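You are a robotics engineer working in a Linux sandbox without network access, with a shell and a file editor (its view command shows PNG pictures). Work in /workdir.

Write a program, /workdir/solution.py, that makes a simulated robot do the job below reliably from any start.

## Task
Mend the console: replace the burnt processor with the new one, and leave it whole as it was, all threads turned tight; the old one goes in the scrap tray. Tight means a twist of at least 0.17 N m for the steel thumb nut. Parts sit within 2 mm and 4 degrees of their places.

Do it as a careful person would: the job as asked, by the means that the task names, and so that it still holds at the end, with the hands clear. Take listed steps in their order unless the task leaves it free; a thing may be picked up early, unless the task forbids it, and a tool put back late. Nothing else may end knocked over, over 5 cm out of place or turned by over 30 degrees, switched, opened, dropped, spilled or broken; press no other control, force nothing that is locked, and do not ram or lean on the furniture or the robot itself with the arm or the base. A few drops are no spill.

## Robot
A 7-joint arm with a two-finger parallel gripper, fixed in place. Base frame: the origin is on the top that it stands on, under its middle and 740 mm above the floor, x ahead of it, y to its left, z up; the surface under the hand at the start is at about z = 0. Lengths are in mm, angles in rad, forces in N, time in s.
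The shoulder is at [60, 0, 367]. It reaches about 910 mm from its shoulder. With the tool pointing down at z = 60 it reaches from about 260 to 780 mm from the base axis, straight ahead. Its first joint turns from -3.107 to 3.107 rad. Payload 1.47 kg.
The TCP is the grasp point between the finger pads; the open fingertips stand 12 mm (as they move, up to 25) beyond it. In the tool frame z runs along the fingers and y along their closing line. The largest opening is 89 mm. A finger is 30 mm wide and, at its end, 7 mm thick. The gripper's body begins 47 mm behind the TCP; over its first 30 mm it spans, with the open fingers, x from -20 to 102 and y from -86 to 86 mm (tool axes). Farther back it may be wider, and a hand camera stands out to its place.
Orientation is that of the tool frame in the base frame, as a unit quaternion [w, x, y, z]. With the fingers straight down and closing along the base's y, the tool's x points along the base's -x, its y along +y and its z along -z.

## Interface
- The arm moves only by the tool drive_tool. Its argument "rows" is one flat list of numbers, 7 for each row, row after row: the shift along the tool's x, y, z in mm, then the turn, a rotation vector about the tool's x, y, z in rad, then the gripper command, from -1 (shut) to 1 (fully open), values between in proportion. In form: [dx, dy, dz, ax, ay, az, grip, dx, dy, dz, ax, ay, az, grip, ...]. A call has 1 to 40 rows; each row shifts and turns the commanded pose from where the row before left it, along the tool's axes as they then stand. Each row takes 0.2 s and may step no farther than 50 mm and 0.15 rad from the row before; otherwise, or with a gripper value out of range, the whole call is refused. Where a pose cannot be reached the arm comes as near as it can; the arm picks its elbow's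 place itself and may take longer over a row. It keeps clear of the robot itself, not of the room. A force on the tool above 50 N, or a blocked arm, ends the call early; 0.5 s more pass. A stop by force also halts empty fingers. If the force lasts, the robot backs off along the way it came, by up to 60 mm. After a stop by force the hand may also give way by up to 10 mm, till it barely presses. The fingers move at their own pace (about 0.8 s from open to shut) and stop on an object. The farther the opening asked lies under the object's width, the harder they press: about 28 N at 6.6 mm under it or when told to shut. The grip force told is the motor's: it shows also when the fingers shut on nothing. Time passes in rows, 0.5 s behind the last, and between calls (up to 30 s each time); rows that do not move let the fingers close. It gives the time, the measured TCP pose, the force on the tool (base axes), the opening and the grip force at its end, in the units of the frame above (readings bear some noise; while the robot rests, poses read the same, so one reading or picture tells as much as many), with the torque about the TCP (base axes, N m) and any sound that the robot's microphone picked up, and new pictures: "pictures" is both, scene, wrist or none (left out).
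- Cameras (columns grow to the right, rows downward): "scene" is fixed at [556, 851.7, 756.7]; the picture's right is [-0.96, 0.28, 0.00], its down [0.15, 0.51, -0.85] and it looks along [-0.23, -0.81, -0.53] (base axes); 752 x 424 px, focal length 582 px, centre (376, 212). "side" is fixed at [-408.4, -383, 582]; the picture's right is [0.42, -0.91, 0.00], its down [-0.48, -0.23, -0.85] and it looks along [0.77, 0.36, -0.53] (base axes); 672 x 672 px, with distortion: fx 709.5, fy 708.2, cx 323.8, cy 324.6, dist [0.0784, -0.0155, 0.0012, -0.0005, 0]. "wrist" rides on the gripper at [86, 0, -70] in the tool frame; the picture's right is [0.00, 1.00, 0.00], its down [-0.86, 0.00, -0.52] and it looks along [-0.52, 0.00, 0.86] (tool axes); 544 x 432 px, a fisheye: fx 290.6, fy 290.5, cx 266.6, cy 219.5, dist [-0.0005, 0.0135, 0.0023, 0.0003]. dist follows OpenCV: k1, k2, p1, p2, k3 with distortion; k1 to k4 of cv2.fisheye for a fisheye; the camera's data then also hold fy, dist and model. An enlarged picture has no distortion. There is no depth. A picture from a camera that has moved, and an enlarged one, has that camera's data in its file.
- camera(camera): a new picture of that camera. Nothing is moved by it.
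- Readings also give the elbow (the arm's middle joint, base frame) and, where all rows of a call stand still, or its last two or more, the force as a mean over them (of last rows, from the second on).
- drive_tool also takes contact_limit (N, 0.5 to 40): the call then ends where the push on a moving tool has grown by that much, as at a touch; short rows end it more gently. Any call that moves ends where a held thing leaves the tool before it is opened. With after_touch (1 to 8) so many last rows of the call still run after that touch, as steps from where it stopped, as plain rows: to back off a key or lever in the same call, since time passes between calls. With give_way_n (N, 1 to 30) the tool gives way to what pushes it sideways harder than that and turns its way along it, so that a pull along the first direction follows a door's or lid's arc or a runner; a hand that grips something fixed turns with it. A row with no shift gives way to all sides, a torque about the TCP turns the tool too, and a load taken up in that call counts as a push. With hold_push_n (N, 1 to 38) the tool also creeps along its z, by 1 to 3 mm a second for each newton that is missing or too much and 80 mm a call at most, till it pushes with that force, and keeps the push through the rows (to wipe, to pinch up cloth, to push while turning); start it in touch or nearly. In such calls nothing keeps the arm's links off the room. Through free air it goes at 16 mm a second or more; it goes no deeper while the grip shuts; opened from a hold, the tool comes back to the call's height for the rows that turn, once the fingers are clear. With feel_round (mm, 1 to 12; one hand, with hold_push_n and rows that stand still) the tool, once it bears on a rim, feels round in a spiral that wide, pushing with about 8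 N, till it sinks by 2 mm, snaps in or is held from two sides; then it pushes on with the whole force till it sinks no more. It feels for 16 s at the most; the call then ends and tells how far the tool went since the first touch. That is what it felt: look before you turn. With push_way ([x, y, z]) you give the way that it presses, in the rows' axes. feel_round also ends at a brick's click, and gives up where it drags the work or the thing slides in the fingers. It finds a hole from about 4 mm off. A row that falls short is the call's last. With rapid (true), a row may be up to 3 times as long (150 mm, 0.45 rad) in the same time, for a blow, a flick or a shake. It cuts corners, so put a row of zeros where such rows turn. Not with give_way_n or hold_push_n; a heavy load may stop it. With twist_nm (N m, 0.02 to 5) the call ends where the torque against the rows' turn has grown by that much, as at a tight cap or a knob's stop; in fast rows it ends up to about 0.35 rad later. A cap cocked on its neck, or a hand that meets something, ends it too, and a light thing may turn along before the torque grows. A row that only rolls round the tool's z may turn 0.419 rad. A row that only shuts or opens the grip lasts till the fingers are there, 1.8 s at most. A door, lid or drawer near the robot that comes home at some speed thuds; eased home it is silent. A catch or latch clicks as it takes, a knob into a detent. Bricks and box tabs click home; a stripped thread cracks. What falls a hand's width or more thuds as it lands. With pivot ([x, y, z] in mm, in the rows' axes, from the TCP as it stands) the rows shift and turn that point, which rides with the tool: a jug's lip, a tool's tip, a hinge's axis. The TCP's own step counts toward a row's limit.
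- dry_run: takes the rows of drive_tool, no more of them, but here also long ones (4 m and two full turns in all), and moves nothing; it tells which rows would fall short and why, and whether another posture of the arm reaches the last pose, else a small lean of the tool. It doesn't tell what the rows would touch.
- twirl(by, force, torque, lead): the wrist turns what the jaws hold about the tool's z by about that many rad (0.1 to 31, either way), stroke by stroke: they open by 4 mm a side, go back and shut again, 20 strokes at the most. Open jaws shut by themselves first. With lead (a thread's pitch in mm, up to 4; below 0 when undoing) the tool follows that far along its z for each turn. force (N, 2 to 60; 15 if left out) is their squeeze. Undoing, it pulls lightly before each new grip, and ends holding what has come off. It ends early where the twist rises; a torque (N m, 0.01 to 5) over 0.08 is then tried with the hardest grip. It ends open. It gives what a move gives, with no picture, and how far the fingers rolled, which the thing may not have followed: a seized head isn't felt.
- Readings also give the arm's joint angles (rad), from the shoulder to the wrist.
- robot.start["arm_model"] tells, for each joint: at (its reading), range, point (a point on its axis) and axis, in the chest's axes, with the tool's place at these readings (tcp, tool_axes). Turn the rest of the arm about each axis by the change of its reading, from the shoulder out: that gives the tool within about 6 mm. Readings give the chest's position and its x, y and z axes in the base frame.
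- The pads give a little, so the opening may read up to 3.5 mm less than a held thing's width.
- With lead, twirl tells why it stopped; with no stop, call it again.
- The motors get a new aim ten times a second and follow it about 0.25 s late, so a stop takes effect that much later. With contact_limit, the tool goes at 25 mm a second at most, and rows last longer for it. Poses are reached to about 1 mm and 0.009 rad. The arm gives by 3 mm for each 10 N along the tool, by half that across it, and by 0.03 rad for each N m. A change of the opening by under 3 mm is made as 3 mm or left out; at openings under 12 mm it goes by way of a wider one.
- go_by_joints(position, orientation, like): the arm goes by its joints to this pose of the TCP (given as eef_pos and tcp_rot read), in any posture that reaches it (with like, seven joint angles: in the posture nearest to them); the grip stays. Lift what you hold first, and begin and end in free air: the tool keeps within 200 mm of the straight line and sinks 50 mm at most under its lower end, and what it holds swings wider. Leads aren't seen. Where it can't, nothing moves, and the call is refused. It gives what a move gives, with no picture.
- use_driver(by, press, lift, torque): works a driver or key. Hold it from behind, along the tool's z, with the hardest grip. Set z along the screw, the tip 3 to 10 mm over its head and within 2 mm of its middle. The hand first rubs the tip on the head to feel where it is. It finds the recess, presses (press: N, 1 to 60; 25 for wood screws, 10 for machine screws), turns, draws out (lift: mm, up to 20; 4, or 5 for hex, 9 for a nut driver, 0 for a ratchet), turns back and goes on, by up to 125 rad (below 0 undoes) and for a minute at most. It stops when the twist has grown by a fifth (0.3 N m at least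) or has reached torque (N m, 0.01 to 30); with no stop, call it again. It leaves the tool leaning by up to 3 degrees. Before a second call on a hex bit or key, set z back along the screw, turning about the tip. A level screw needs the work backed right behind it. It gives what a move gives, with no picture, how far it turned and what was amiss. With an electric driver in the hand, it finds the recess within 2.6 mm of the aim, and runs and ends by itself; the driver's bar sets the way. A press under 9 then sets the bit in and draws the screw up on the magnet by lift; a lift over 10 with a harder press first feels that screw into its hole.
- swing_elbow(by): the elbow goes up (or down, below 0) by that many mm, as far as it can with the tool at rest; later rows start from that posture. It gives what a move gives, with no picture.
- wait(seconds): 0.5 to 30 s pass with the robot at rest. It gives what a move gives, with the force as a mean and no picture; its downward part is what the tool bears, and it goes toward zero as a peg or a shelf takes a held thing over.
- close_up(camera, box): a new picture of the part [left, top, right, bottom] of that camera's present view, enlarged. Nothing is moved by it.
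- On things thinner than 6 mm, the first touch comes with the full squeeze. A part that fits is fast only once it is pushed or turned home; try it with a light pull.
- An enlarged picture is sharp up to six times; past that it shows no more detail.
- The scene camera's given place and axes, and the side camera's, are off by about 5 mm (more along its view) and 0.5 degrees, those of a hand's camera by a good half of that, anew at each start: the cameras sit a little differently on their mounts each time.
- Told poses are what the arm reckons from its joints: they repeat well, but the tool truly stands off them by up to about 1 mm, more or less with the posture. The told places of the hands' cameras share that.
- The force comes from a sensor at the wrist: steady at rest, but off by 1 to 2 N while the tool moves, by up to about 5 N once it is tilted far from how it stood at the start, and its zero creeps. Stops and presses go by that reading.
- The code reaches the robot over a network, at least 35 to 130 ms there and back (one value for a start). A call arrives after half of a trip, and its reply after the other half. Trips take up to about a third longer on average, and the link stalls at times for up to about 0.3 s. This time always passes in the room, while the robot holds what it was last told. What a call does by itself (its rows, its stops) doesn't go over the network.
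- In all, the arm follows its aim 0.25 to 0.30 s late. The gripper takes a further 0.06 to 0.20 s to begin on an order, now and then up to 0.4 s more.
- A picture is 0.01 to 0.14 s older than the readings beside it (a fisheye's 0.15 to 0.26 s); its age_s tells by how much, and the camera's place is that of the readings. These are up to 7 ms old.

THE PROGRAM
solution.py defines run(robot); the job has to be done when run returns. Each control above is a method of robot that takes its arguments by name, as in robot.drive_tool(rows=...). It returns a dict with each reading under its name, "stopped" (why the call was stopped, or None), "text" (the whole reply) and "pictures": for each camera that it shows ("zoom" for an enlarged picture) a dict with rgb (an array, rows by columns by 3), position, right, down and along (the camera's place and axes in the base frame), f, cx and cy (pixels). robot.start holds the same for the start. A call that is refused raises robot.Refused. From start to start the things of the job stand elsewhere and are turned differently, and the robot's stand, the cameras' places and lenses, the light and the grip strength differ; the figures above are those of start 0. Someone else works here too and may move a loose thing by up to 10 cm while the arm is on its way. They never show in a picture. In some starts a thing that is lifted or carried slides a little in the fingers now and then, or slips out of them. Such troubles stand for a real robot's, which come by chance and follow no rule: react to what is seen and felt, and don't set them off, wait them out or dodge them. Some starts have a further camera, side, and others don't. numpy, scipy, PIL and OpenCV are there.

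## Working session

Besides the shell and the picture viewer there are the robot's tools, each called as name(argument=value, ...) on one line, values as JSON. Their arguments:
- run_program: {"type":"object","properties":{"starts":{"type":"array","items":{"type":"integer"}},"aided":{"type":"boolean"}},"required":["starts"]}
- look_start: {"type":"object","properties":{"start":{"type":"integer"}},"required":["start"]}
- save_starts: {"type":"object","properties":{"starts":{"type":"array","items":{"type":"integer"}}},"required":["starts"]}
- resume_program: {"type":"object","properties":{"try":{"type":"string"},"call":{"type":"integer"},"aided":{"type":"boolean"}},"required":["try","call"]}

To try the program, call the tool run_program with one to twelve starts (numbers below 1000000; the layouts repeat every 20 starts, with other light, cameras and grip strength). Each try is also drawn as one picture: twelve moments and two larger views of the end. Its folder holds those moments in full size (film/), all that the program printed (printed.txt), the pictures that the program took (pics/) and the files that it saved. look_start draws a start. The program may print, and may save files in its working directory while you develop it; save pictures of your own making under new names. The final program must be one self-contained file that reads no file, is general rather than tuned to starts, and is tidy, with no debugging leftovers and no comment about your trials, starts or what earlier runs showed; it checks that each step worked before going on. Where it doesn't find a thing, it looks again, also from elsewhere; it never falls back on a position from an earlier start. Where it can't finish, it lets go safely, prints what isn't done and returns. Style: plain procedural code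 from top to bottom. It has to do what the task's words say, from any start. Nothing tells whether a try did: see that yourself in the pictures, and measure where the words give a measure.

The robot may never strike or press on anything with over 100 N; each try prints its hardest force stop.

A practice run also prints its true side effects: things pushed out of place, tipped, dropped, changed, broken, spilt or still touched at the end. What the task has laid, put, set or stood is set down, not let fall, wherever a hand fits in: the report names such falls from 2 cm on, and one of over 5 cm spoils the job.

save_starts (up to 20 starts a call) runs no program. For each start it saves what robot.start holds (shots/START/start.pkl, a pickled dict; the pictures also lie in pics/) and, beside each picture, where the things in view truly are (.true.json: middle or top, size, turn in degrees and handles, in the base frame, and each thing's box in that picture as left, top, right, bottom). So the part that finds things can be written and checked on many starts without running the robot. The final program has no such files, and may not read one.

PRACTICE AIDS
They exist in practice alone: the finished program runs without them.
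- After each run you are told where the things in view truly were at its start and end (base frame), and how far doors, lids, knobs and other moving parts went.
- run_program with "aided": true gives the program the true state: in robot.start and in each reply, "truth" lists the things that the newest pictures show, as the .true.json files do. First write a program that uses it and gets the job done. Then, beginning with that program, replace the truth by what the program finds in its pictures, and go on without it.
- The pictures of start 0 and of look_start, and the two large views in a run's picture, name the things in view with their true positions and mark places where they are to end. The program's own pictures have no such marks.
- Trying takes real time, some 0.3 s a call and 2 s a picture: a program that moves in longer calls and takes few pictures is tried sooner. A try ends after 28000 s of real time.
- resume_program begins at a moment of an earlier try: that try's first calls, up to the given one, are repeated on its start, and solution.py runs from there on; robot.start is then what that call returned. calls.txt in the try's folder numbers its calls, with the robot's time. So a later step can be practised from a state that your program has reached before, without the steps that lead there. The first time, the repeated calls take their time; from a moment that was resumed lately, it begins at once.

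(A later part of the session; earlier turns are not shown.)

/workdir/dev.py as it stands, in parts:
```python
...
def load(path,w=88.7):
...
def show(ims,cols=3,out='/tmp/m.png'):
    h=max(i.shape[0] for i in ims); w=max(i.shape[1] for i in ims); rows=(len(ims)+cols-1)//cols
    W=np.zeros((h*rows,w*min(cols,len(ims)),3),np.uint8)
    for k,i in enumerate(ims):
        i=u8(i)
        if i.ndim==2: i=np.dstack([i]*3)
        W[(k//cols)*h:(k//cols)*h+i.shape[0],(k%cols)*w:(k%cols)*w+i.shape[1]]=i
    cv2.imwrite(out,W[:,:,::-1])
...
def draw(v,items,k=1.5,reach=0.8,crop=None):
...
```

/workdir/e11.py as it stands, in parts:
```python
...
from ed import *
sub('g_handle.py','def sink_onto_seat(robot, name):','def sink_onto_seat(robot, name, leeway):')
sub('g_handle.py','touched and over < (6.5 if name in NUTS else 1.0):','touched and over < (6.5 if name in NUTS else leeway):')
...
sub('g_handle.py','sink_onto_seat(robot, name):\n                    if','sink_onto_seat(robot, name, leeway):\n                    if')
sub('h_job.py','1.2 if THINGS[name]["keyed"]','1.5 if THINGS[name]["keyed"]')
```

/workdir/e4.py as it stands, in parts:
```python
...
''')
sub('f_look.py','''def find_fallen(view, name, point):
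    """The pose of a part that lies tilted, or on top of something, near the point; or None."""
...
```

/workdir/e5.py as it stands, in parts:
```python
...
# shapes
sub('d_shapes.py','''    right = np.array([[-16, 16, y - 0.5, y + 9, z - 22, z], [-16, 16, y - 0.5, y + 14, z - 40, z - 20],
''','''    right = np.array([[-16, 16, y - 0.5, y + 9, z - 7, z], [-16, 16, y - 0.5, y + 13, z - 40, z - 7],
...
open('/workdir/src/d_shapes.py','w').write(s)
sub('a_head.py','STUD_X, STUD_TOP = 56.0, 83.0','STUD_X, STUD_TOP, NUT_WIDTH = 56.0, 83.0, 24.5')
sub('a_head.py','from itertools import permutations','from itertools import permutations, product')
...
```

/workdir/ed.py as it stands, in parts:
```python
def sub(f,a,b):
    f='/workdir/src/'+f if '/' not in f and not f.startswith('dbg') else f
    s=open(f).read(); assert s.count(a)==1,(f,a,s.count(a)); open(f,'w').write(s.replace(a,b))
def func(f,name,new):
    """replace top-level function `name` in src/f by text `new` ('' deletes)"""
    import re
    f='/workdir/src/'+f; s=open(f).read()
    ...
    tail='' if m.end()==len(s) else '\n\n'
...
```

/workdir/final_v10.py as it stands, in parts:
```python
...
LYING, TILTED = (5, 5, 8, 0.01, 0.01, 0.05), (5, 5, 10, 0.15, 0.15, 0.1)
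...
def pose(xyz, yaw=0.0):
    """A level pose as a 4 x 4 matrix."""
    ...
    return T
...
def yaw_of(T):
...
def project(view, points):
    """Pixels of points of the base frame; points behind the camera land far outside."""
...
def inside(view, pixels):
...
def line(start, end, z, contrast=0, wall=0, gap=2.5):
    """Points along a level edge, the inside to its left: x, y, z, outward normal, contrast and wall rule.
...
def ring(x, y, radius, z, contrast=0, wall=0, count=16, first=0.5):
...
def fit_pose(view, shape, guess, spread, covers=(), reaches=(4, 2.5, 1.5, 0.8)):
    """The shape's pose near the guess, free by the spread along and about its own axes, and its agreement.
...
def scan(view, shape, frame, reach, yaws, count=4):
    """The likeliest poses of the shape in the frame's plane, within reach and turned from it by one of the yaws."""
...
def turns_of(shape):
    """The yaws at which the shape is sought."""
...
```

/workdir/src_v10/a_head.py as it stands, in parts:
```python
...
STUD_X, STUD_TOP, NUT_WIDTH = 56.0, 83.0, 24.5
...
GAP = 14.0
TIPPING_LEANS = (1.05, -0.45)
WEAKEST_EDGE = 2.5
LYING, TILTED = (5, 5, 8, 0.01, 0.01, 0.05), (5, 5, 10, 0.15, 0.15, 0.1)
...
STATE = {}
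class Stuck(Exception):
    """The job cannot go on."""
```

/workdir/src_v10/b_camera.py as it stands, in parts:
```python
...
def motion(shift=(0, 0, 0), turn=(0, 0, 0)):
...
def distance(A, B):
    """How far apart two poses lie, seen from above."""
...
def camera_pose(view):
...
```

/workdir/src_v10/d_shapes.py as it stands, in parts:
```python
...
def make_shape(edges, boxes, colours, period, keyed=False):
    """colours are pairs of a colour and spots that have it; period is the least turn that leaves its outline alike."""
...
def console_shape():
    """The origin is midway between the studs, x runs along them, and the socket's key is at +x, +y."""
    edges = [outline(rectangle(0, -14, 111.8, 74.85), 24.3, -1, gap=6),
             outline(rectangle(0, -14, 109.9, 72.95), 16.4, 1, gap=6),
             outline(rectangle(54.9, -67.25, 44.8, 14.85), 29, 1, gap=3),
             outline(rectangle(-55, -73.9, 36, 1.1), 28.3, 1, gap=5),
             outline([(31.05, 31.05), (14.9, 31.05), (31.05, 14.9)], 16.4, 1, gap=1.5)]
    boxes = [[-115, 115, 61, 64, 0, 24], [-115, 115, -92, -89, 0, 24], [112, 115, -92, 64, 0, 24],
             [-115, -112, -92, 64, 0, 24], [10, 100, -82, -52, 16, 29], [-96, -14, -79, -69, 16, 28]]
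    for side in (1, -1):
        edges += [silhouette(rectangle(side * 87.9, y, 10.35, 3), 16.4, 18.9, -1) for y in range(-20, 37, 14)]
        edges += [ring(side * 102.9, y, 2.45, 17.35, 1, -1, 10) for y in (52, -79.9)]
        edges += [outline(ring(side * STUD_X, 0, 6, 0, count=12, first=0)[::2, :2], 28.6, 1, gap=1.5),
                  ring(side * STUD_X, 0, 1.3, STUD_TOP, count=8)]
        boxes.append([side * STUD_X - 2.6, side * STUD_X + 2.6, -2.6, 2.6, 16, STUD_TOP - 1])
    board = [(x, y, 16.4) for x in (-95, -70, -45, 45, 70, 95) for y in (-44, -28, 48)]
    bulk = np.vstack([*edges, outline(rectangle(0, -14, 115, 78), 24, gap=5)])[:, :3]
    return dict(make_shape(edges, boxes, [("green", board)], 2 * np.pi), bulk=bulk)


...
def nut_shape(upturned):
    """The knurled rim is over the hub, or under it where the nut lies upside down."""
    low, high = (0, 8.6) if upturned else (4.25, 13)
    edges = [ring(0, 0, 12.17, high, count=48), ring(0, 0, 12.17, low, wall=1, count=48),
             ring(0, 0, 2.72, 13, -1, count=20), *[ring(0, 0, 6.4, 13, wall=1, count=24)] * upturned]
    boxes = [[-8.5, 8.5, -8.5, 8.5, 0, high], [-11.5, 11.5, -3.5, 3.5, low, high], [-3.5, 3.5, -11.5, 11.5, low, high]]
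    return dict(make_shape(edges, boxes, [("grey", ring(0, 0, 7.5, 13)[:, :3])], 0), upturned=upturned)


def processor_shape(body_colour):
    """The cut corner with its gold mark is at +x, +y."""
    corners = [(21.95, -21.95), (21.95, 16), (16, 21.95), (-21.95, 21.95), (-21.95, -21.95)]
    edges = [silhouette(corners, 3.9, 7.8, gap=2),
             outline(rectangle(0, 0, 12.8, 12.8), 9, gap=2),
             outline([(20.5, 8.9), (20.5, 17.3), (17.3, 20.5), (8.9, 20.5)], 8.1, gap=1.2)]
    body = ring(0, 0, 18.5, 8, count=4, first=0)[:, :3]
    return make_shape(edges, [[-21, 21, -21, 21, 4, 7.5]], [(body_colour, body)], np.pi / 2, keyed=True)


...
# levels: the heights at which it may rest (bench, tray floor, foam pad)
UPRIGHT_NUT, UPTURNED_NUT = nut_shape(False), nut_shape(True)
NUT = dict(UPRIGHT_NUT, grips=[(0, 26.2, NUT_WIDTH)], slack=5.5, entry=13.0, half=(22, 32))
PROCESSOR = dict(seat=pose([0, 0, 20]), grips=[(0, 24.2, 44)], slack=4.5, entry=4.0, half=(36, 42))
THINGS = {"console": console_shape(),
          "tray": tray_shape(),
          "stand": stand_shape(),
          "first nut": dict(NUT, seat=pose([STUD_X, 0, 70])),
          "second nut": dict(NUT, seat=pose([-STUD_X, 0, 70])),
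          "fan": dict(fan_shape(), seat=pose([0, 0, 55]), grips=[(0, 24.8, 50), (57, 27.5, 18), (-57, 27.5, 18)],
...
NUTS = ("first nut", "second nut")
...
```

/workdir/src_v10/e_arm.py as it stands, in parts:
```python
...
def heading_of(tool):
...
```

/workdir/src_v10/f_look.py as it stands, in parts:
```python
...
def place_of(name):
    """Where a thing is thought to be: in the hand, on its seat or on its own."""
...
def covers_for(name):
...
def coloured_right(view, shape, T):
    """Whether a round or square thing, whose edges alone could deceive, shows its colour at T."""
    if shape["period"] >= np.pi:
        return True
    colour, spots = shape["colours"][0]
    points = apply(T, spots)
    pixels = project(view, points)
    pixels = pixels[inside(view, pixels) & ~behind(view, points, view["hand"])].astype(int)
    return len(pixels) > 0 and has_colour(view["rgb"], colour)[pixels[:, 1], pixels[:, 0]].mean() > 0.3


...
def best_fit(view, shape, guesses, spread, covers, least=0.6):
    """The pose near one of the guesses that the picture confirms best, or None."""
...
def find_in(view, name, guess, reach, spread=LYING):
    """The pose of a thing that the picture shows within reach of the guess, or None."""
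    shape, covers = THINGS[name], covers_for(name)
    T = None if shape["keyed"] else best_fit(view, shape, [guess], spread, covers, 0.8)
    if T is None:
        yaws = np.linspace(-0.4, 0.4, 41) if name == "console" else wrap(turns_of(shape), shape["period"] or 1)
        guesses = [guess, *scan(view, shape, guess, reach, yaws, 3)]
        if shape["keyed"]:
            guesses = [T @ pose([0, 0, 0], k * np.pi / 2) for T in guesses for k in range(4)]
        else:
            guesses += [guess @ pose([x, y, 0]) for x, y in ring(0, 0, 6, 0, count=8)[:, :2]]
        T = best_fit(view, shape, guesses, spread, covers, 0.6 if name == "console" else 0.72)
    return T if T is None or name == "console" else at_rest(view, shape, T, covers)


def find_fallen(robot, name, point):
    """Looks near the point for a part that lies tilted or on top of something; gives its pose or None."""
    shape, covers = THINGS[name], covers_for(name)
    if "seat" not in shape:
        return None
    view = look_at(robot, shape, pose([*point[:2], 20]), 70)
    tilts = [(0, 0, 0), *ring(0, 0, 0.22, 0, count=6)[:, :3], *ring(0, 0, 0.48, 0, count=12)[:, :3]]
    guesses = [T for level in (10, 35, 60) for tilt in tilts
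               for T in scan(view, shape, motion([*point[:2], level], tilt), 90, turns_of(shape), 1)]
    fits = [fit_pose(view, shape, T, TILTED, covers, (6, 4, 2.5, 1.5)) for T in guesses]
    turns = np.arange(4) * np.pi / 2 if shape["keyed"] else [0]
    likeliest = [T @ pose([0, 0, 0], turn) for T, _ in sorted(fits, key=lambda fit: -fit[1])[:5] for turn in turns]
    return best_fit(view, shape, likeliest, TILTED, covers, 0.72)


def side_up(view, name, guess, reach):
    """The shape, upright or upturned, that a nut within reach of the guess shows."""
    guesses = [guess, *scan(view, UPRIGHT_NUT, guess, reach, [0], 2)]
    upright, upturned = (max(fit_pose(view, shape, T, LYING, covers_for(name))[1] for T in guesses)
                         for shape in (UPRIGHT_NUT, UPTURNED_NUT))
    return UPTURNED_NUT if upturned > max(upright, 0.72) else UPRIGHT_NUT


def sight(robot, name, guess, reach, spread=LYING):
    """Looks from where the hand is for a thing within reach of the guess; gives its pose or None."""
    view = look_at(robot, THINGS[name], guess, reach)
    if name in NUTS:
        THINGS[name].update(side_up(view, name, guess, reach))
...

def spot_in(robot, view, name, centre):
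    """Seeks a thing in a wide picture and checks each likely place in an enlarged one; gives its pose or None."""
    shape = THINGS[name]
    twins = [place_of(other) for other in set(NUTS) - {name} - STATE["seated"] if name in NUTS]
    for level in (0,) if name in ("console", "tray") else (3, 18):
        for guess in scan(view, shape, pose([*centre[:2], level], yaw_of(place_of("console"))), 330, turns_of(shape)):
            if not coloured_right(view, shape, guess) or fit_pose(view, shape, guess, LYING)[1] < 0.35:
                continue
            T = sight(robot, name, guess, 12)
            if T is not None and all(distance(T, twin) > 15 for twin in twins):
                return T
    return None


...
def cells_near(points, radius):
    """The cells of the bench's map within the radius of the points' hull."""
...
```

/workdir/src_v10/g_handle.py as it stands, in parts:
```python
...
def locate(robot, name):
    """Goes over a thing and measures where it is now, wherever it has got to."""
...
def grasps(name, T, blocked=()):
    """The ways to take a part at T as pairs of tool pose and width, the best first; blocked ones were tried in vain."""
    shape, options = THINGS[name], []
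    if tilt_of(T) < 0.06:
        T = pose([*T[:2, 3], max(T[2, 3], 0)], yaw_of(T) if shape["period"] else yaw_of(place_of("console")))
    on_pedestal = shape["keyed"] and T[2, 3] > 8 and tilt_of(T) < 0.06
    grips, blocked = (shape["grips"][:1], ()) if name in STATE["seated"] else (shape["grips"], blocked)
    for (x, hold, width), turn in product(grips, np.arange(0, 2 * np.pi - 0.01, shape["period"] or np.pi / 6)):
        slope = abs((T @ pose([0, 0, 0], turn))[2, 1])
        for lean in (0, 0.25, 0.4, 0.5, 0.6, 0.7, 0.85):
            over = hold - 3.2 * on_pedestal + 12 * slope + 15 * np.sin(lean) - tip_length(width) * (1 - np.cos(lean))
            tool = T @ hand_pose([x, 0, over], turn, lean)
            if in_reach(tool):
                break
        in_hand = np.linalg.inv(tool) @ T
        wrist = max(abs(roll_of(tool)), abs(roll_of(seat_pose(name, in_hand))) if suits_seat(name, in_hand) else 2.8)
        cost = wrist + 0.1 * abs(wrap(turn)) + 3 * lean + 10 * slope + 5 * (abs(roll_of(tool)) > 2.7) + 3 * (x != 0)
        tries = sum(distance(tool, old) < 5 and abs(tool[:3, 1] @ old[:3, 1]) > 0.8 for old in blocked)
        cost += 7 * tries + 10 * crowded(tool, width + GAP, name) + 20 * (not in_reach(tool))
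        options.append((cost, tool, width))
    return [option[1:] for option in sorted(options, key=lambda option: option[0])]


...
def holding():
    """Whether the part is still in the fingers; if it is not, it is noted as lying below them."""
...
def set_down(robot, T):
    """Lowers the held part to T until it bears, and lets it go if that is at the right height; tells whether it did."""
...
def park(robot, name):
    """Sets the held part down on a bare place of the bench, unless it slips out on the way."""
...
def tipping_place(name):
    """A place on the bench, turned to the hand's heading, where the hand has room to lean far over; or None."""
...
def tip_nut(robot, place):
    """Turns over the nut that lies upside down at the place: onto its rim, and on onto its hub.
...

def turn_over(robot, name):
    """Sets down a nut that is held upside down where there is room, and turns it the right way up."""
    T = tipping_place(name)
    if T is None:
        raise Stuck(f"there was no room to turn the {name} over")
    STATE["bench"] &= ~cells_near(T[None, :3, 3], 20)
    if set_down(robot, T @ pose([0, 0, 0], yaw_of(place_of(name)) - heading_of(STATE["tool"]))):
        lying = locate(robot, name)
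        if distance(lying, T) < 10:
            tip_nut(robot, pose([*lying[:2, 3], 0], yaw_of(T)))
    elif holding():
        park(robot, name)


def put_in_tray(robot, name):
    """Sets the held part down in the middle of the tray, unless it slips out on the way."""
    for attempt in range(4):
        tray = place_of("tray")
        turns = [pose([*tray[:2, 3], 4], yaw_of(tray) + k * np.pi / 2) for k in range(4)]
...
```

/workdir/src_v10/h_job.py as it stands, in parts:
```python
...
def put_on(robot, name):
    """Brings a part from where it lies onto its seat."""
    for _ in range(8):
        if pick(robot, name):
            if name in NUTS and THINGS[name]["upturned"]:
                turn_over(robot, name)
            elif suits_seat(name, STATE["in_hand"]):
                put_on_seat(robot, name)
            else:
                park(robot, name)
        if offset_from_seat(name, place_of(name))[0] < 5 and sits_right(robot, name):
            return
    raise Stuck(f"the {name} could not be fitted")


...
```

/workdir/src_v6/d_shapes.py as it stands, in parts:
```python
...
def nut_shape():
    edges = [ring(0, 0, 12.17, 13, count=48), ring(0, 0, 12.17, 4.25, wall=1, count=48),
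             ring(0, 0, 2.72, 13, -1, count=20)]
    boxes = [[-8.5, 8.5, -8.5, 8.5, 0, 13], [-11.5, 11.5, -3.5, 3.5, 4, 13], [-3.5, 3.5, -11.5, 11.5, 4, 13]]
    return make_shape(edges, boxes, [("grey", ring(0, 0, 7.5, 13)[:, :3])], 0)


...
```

View /tmp/m.png

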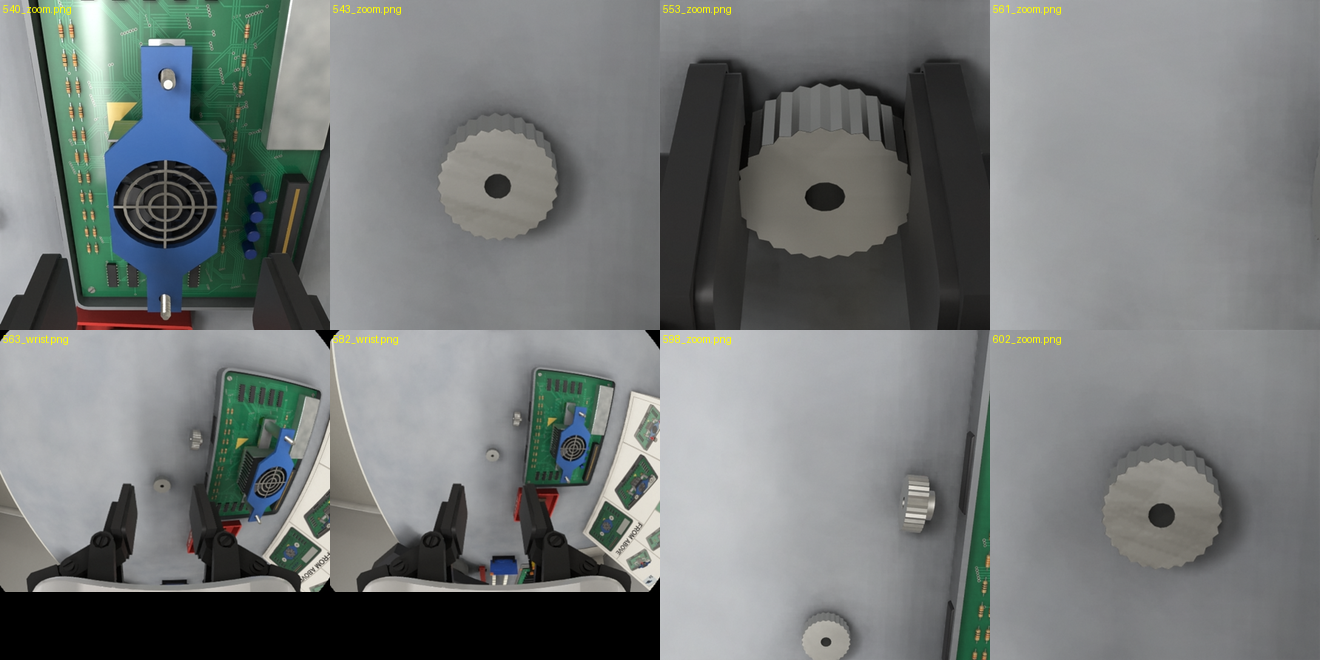

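```bash
cd /workdir && python3 - <<'E'
import sys; sys.path.insert(0,'/workdir')
from ed import sub, func
sub('d_shapes.py','''def processor_shape(body_colour):''','''def rim_nut_shape():
    """A nut that stands on its rim, as it shows from above. Its hub is toward +x."""
    def arc(x, radius, side, count):
        return [(x, radius * np.sin(a), 12.2 + radius * np.cos(a), side, 0, 0, 0) for a in np.linspace(-1, 1, count)]

    edges = [arc(-4.35, 12.2, -1, 14), arc(4.35, 12.2, 1, 14), arc(8.6, 6.4, 1, 10)]
    for side in (1, -1):
        edges += [line((4.35 * side, 12.4 * side), (-4.35 * side, 12.4 * side), 12.2, gap=1.2),
                  line((8.6, 6.4 * side), (4.35, 6.4 * side), 12.2, gap=1.4)]
        edges += [line((4, side * y), (-4, side * y), 12.2 + np.sqrt(12.2 ** 2 - y * y), gap=4) for y in (1, 4, 7)]
    return make_shape(edges, [[-4, 4, -8, 8, 4, 20]], [("grey", ring(0, 0, 3, 22, count=8)[:, :3])], 2 * np.pi)


def processor_shape(body_colour):''')
E
cat > t_rim.py <<'E'
exec(open('/workdir/dev.py').read())
R=rim_nut_shape(); d='/workdir/runs/041_start224/pics/'
load(d+'563_wrist.png'); ims=[]
for f in sorted(glob.glob(d+'*.png')):
    n=int(f.split('/')[-1].split('_')[0])
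    if n<561 or 602<n<773: continue
    v=load(f,38); p=project(v,np.array([[561,223,12.]]))
    wide='wrist' in f
    if not inside(v,p)[0]: continue
    G=scan(v,R,pose([541,233,0]),330 if wide else 40,turns_of(R),4)
    F=[fit_pose(v,R,T,LYING) for T in G]
    k=int(np.argmin([np.linalg.norm(T[:2,3]-[561,223]) for T in G])) if G else None
    U=max([fit_pose(v,s,T,LYING)[1] for s in (UPRIGHT_NUT,UPTURNED_NUT) for T in scan(v,UPRIGHT_NUT,pose([561,223,0]),12,[0],2)] or [0])
    print(f.split('/')[-1],'rank',k,[(np.round(T[:3,3]).astype(int).tolist(),int(np.degrees(yaw_of(T))),round(q,2)) for T,q in F],'flat',round(U,2))
    if not wide and F:
        T=max(F,key=lambda x:x[1])[0]; c=np.clip(p[0],110,np.array(v['rgb'].shape[1::-1])-110); ims.append(draw(v,[(R,T)],crop=[c[0]-110,c[1]-110,c[0]+110,c[1]+110]))
show(ims[:8],4)
E
python3 t_rim.py
```

```text
563_wrist.png rank 2 [([607, 72, -1], -94, np.float64(0.55)), ([618, 74, 0], -94, np.float64(0.5)), ([565, 227, -2], -44, np.float64(0.59)), ([615, 64, 1], 93, np.float64(0.59))] flat 0.29
582_wrist.png rank 0 [([564, 227, 3], -47, np.float64(0.56)), ([611, 104, -2], -93, np.float64(0.45)), ([552, 45, 0], -140, np.float64(0.52)), ([726, 149, 0], -47, np.float64(0.41))] flat 0.3
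598_zoom.png rank 0 [([563, 225, 4], -48, np.float64(0.67)), ([565, 227, 1], -46, np.float64(0.64)), ([568, 230, 1], 139, np.float64(0.51)), ([559, 220, -4], -48, np.float64(0.44))] flat 0.31
775_wrist.png rank 0 [([565, 227, 0], -46, np.float64(0.68)), ([630, 99, -1], -94, np.float64(0.45)), ([631, 91, -1], 94, np.float64(0.4)), ([613, 149, 0], -47, np.float64(0.39))] flat 0.4
781_zoom.png rank 0 [([562, 225, 4], -49, np.float64(0.82)), ([565, 228, 4], -45, np.float64(0.69)), ([558, 221, -2], -61, np.float64(0.57)), ([554, 220, 3], -63, np.float64(0.51))] flat 0.32
787_zoom.png rank 0 [([562, 225, 4], -49, np.float64(0.84)), ([565, 228, 4], -45, np.float64(0.63)), ([559, 221, -2], -61, np.float64(0.56)), ([568, 230, 0], 140, np.float64(0.41))] flat 0.34
791_wrist.png rank 1 [([620, 108, -1], 93, np.float64(0.5)), ([565, 225, -8], 126, np.float64(0.54)), ([627, 132, 0], 0, np.float64(0.42)), ([682, 105, 0], -47, np.float64(0.44))] flat 0.33
801_zoom.png rank 2 [([556, 214, 0], 46, np.float64(0.31)), ([561, 211, 0], -140, np.float64(0.31)), ([558, 221, 0], -47, np.float64(0.58)), ([554, 219, 0], 30, np.float64(0.26))] flat 0.34
804_wrist.png rank 0 [([564, 229, -1], -46, np.float64(0.6)), ([486, 93, 0], 47, np.float64(0.46)), ([759, -91, 2], 46, np.float64(0.37)), ([715, 37, -1], -126, np.float64(0.51))] flat 0.35
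812_zoom.png rank 3 [([562, 226, -1], -50, np.float64(0.68)), ([565, 230, 0], -32, np.float64(0.62)), ([577, 216, -2], -31, np.float64(0.39)), ([559, 224, 1], -61, np.float64(0.54))] flat 0.23
815_wrist.png rank 1 [([646, 80, 0], -30, np.float64(0.48)), ([559, 221, 1], -47, np.float64(0.35)), ([718, 145, 1], -47, np.float64(0.38)), ([566, 227, -1], 125, np.float64(0.35))] flat 0.35
820_wrist.png rank 3 [([822, 22, 1], 31, np.float64(0.42)), ([813, 46, 0], 31, np.float64(0.51)), ([777, 0, 0], -62, np.float64(0.35)), ([622, 145, 3], 0, np.float64(0.43))] flat 0.41
835_wrist.png rank 0 [([561, 223, -1], -62, np.float64(0.45)), ([618, 86, -1], -93, np.float64(0.73)), ([566, 29, -2], -140, np.float64(0.49)), ([618, 77, 1], 94, np.float64(0.49))] flat 0.32
860_wrist.png rank 1 [([846, -33, 2], -156, np.float64(0.37)), ([559, 221, 1], 126, np.float64(0.32)), ([782, -93, 0], -157, np.float64(0.34)), ([849, -58, -1], -47, np.float64(0.4))] flat 0.31
871_wrist.png rank 0 [([559, 223, 1], 139, np.float64(0.41)), ([758, -5, 1], -62, np.float64(0.34)), ([611, 217, 1], 140, np.float64(0.36)), ([581, 125, 1], -172, np.float64(0.33))] flat 0.39
```

View /tmp/m.png

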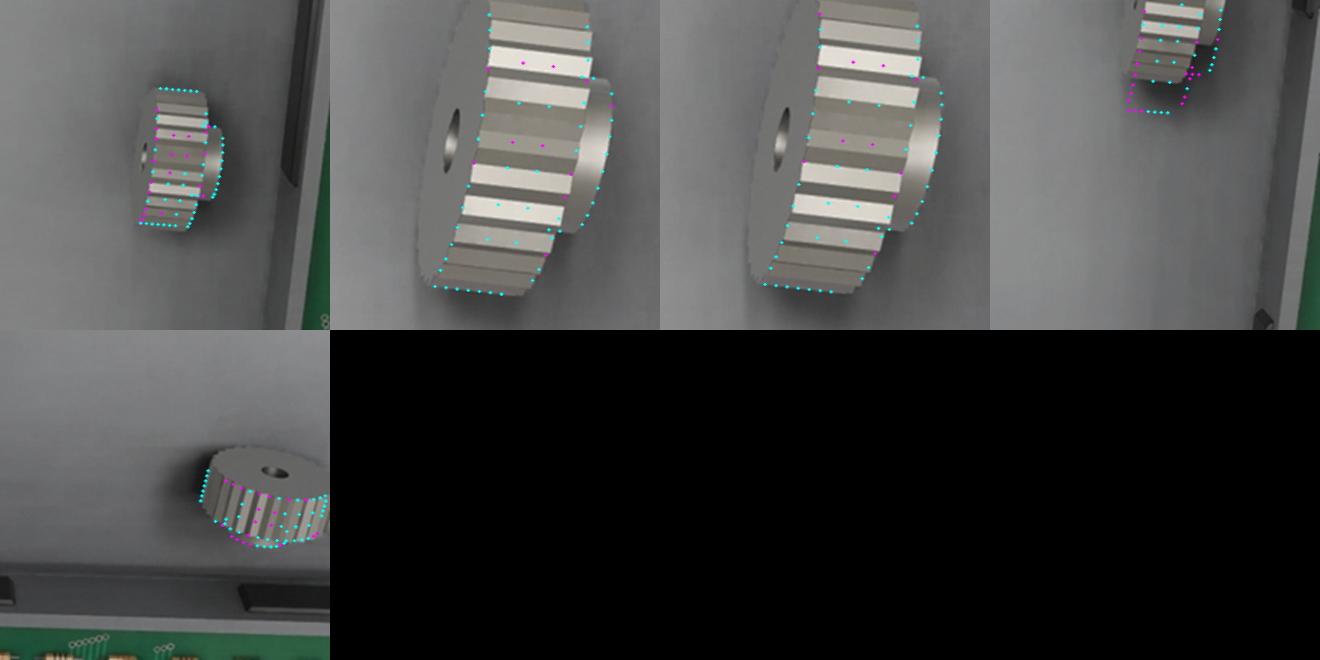

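```bash
cd /workdir && python3 - <<'E'
import sys; sys.path.insert(0,'/workdir')
from ed import sub, func
func('d_shapes.py','make_shape','''def make_shape(edges, boxes, colours, period, keyed=False, proof=0.72):
    """colours are pairs of a colour and spots that have it; period is the least turn that leaves its outline alike;
    proof is the share of its edges that a picture has to confirm.
    """
    edges = np.vstack(edges)
    return dict(edges=edges, bulk=edges[:, :3], boxes=np.array(boxes, float), period=period, keyed=keyed, levels=(0,),
                radius=np.hypot(edges[:, 0], edges[:, 1]).max(), proof=proof,
                colours=[(colour, np.array(spots, float)) for colour, spots in colours])
''')
sub('d_shapes.py','[("green", board)], 2 * np.pi), bulk=bulk)','[("green", board)], 2 * np.pi, proof=0.6), bulk=bulk)')
sub('d_shapes.py','''    return dict(make_shape(edges, boxes, [("grey", ring(0, 0, 7.5, 13)[:, :3])], 0), upturned=upturned)''',
'''    return make_shape(edges, boxes, [("grey", ring(0, 0, 7.5, 13)[:, :3])], 0)''')
sub('d_shapes.py','''    return make_shape(edges, [[-4, 4, -8, 8, 4, 20]], [("grey", ring(0, 0, 3, 22, count=8)[:, :3])], 2 * np.pi)''',
'''    boxes = [[-4, 4, -8, 8, 4, 20.5], [-4, 4, -4, 4, 1, 23]]
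    return make_shape(edges, boxes, [("grey", ring(0, 0, 3, 22, count=8)[:, :3])], 2 * np.pi, proof=0.6)''')
sub('d_shapes.py','''UPRIGHT_NUT, UPTURNED_NUT = nut_shape(False), nut_shape(True)
NUT = dict(UPRIGHT_NUT, grips=[(0, 26.2, NUT_WIDTH)], slack=5.5, entry=13.0, half=(22, 32))
''','''UPRIGHT_NUT = dict(nut_shape(False), lies="upright", grips=[(0, 26.2, NUT_WIDTH)], slack=5.5)
UPTURNED_NUT = dict(nut_shape(True), lies="upturned", grips=[(0, 26.2, NUT_WIDTH)], slack=5.5)
NUT_ON_RIM = dict(rim_nut_shape(), lies="on its rim", grips=[(x, 31, NUT_WIDTH) for x in (0, 9, -9)], slack=3.5)
NUT = dict(UPRIGHT_NUT, entry=13.0, half=(22, 32))
''')
sub('a_head.py','TIPPING_LEANS = (1.05, -0.45)','TIPPING_LEANS, TOPPLING_LEAN = (1.05, -0.45), 0.45')
sub('f_look.py','''    """Whether a round or square thing, whose edges alone could deceive, shows its colour at T."""
    if shape["period"] >= np.pi:''','''    """Whether a small, round or square thing, whose edges alone could deceive, shows its colour at T."""
    if shape["period"] >= np.pi and shape["radius"] > 20:''')
sub('f_look.py','0.6 if name == "console" else 0.72)','shape["proof"])')
sub('f_look.py','''def find_fallen(robot''','''def is_twin(name, T):
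    """Whether what is seen at T is only the other nut."""
    return name in NUTS and any(np.linalg.norm((place_of(other) - T)[:3, 3]) < 15 for other in set(NUTS) - {name})


def find_fallen(robot''')
sub('f_look.py','''    fits = [fit_pose(view, shape, T, TILTED, covers, (6, 4, 2.5, 1.5)) for T in guesses]
''','''    fits = [fit_pose(view, shape, T, TILTED, covers, (6, 4, 2.5, 1.5)) for T in guesses]
    fits = [(T, share) for T, share in fits if not is_twin(name, T)]
''')
sub('f_look.py','return best_fit(view, shape, likeliest, TILTED, covers, 0.72)','return best_fit(view, shape, likeliest, TILTED, covers, shape["proof"])')
func('f_look.py','side_up','''def side_up(view, name, guess, reach):
    """The shape that a nut within reach of the guess shows: upright, upturned or on its rim."""
    def share(shape, sought):
        guesses = [guess, *scan(view, sought, guess, reach, turns_of(sought), 2)]
        return max(fit_pose(view, shape, T, LYING, covers_for(name))[1] for T in guesses)

    upright = share(UPRIGHT_NUT, UPRIGHT_NUT)
    for shape, sought in ((UPTURNED_NUT, UPRIGHT_NUT), (NUT_ON_RIM, NUT_ON_RIM)):
        if share(shape, sought) > max(upright, shape["proof"]):
            return shape
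    return UPRIGHT_NUT
''')
func('f_look.py','spot_in','''def spot_in(robot, view, name, centre):
    """Seeks a thing in a wide picture and checks each likely place in an enlarged one; gives its pose or None."""
    shapes = (UPRIGHT_NUT, NUT_ON_RIM) if name in NUTS else (THINGS[name],)
    for shape, level in product(shapes, (0,) if name in ("console", "tray") else (3, 18)):
        for guess in scan(view, shape, pose([*centre[:2], level], yaw_of(place_of("console"))), 330, turns_of(shape)):
            if not coloured_right(view, shape, guess) or fit_pose(view, shape, guess, LYING)[1] < 0.35:
                continue
            T = sight(robot, name, guess, 12)
            if T is not None and not is_twin(name, T):
                return T
    return None
''')
sub('g_handle.py','np.arange(0, 2 * np.pi - 0.01, shape["period"] or np.pi / 6)):','np.arange(0, 2 * np.pi - 0.01, min(shape["period"], np.pi) or np.pi / 6)):')
func('g_handle.py','turn_over','''def turn_over(robot, name):
    """Sets down a nut that is held upside down or on its rim where there is room, and turns it the right way up.

    One on its rim needs only to be let go leaning toward its hub.
    """
    T = tipping_place(name)
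    if T is None:
        raise Stuck(f"there was no room to turn the {name} over")
    STATE["bench"] &= ~cells_near(T[None, :3, 3], 20)
    leaning = motion(turn=[0, TOPPLING_LEAN * (THINGS[name]["lies"] == "on its rim"), 0])
    if set_down(robot, T @ pose([0, 0, 0], yaw_of(place_of(name)) - heading_of(STATE["tool"])) @ leaning):
        STATE["places"][name] = T
        lying = locate(robot, name)
        if THINGS[name]["lies"] == "upturned" and distance(lying, T) < 20:
            tip_nut(robot, pose([*lying[:2, 3], 0], yaw_of(T)))
    elif holding():
        park(robot, name)
''')
sub('h_job.py','THINGS[name]["upturned"]:','THINGS[name]["lies"] != "upright":')
E
awk 'length>120 {print FILENAME": "FNR}' src/*.py; grep -n '"upturned"\]' src/*.py
cat > t_fp.py <<'E'
exec(open('/workdir/dev.py').read())
# false scores of the rim shape in enlarged pictures that hold no nut on its rim
import random; random.seed(1)
R=NUT_ON_RIM; out=[]
fs=[f for r in ('041_start229','041_start233','041_start232','041_start224','040_start41','035_start155') for f in glob.glob(f'/workdir/runs/{r}/pics/*zoom.png')]
random.shuffle(fs); t0=time.time()
for f in fs:
    if time.time()-t0>400: break
    load(f.rsplit('/',1)[0]+'/000_wrist.png'); v=load(f,38); C=camera_pose(v)
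    if C[2,2]>-0.4: continue
    c=C[:3,3]-C[:3,2]*(C[2,3]-15)/C[2,2]
    if '224' in f.split('/')[-3] and np.linalg.norm(c[:2]-[561,223])<70: continue
    for lev in (3,18):
        F=[fit_pose(v,R,T,LYING) for T in scan(v,R,pose([*c[:2],lev]),25,turns_of(R),2)]
        F=[(q,T) for T,q in F if coloured_right(v,R,T)]
        if F: q,T=max(F,key=lambda x:x[0]); out.append((q,f,T))
out.sort(key=lambda x:-x[0]); print(len(out),[round(float(o[0]),2) for o in out[:30]])
ims=[]
for q,f,T in out[:10]:
    v=load(f,38); im=draw(v,[(R,T)],k=1); ims.append(cv2.resize(im,(260,260)))
show(ims,5)
E
python3 t_fp.py
```

```text
src/g_handle.py: 86
1345 [0.79, 0.78, 0.76, 0.75, 0.73, 0.73, 0.73, 0.73, 0.73, 0.71, 0.71, 0.71, 0.71, 0.71, 0.71, 0.7, 0.7, 0.7, 0.7, 0.7, 0.7, 0.69, 0.69, 0.69, 0.69, 0.68, 0.68, 0.68, 0.68, 0.68]
```

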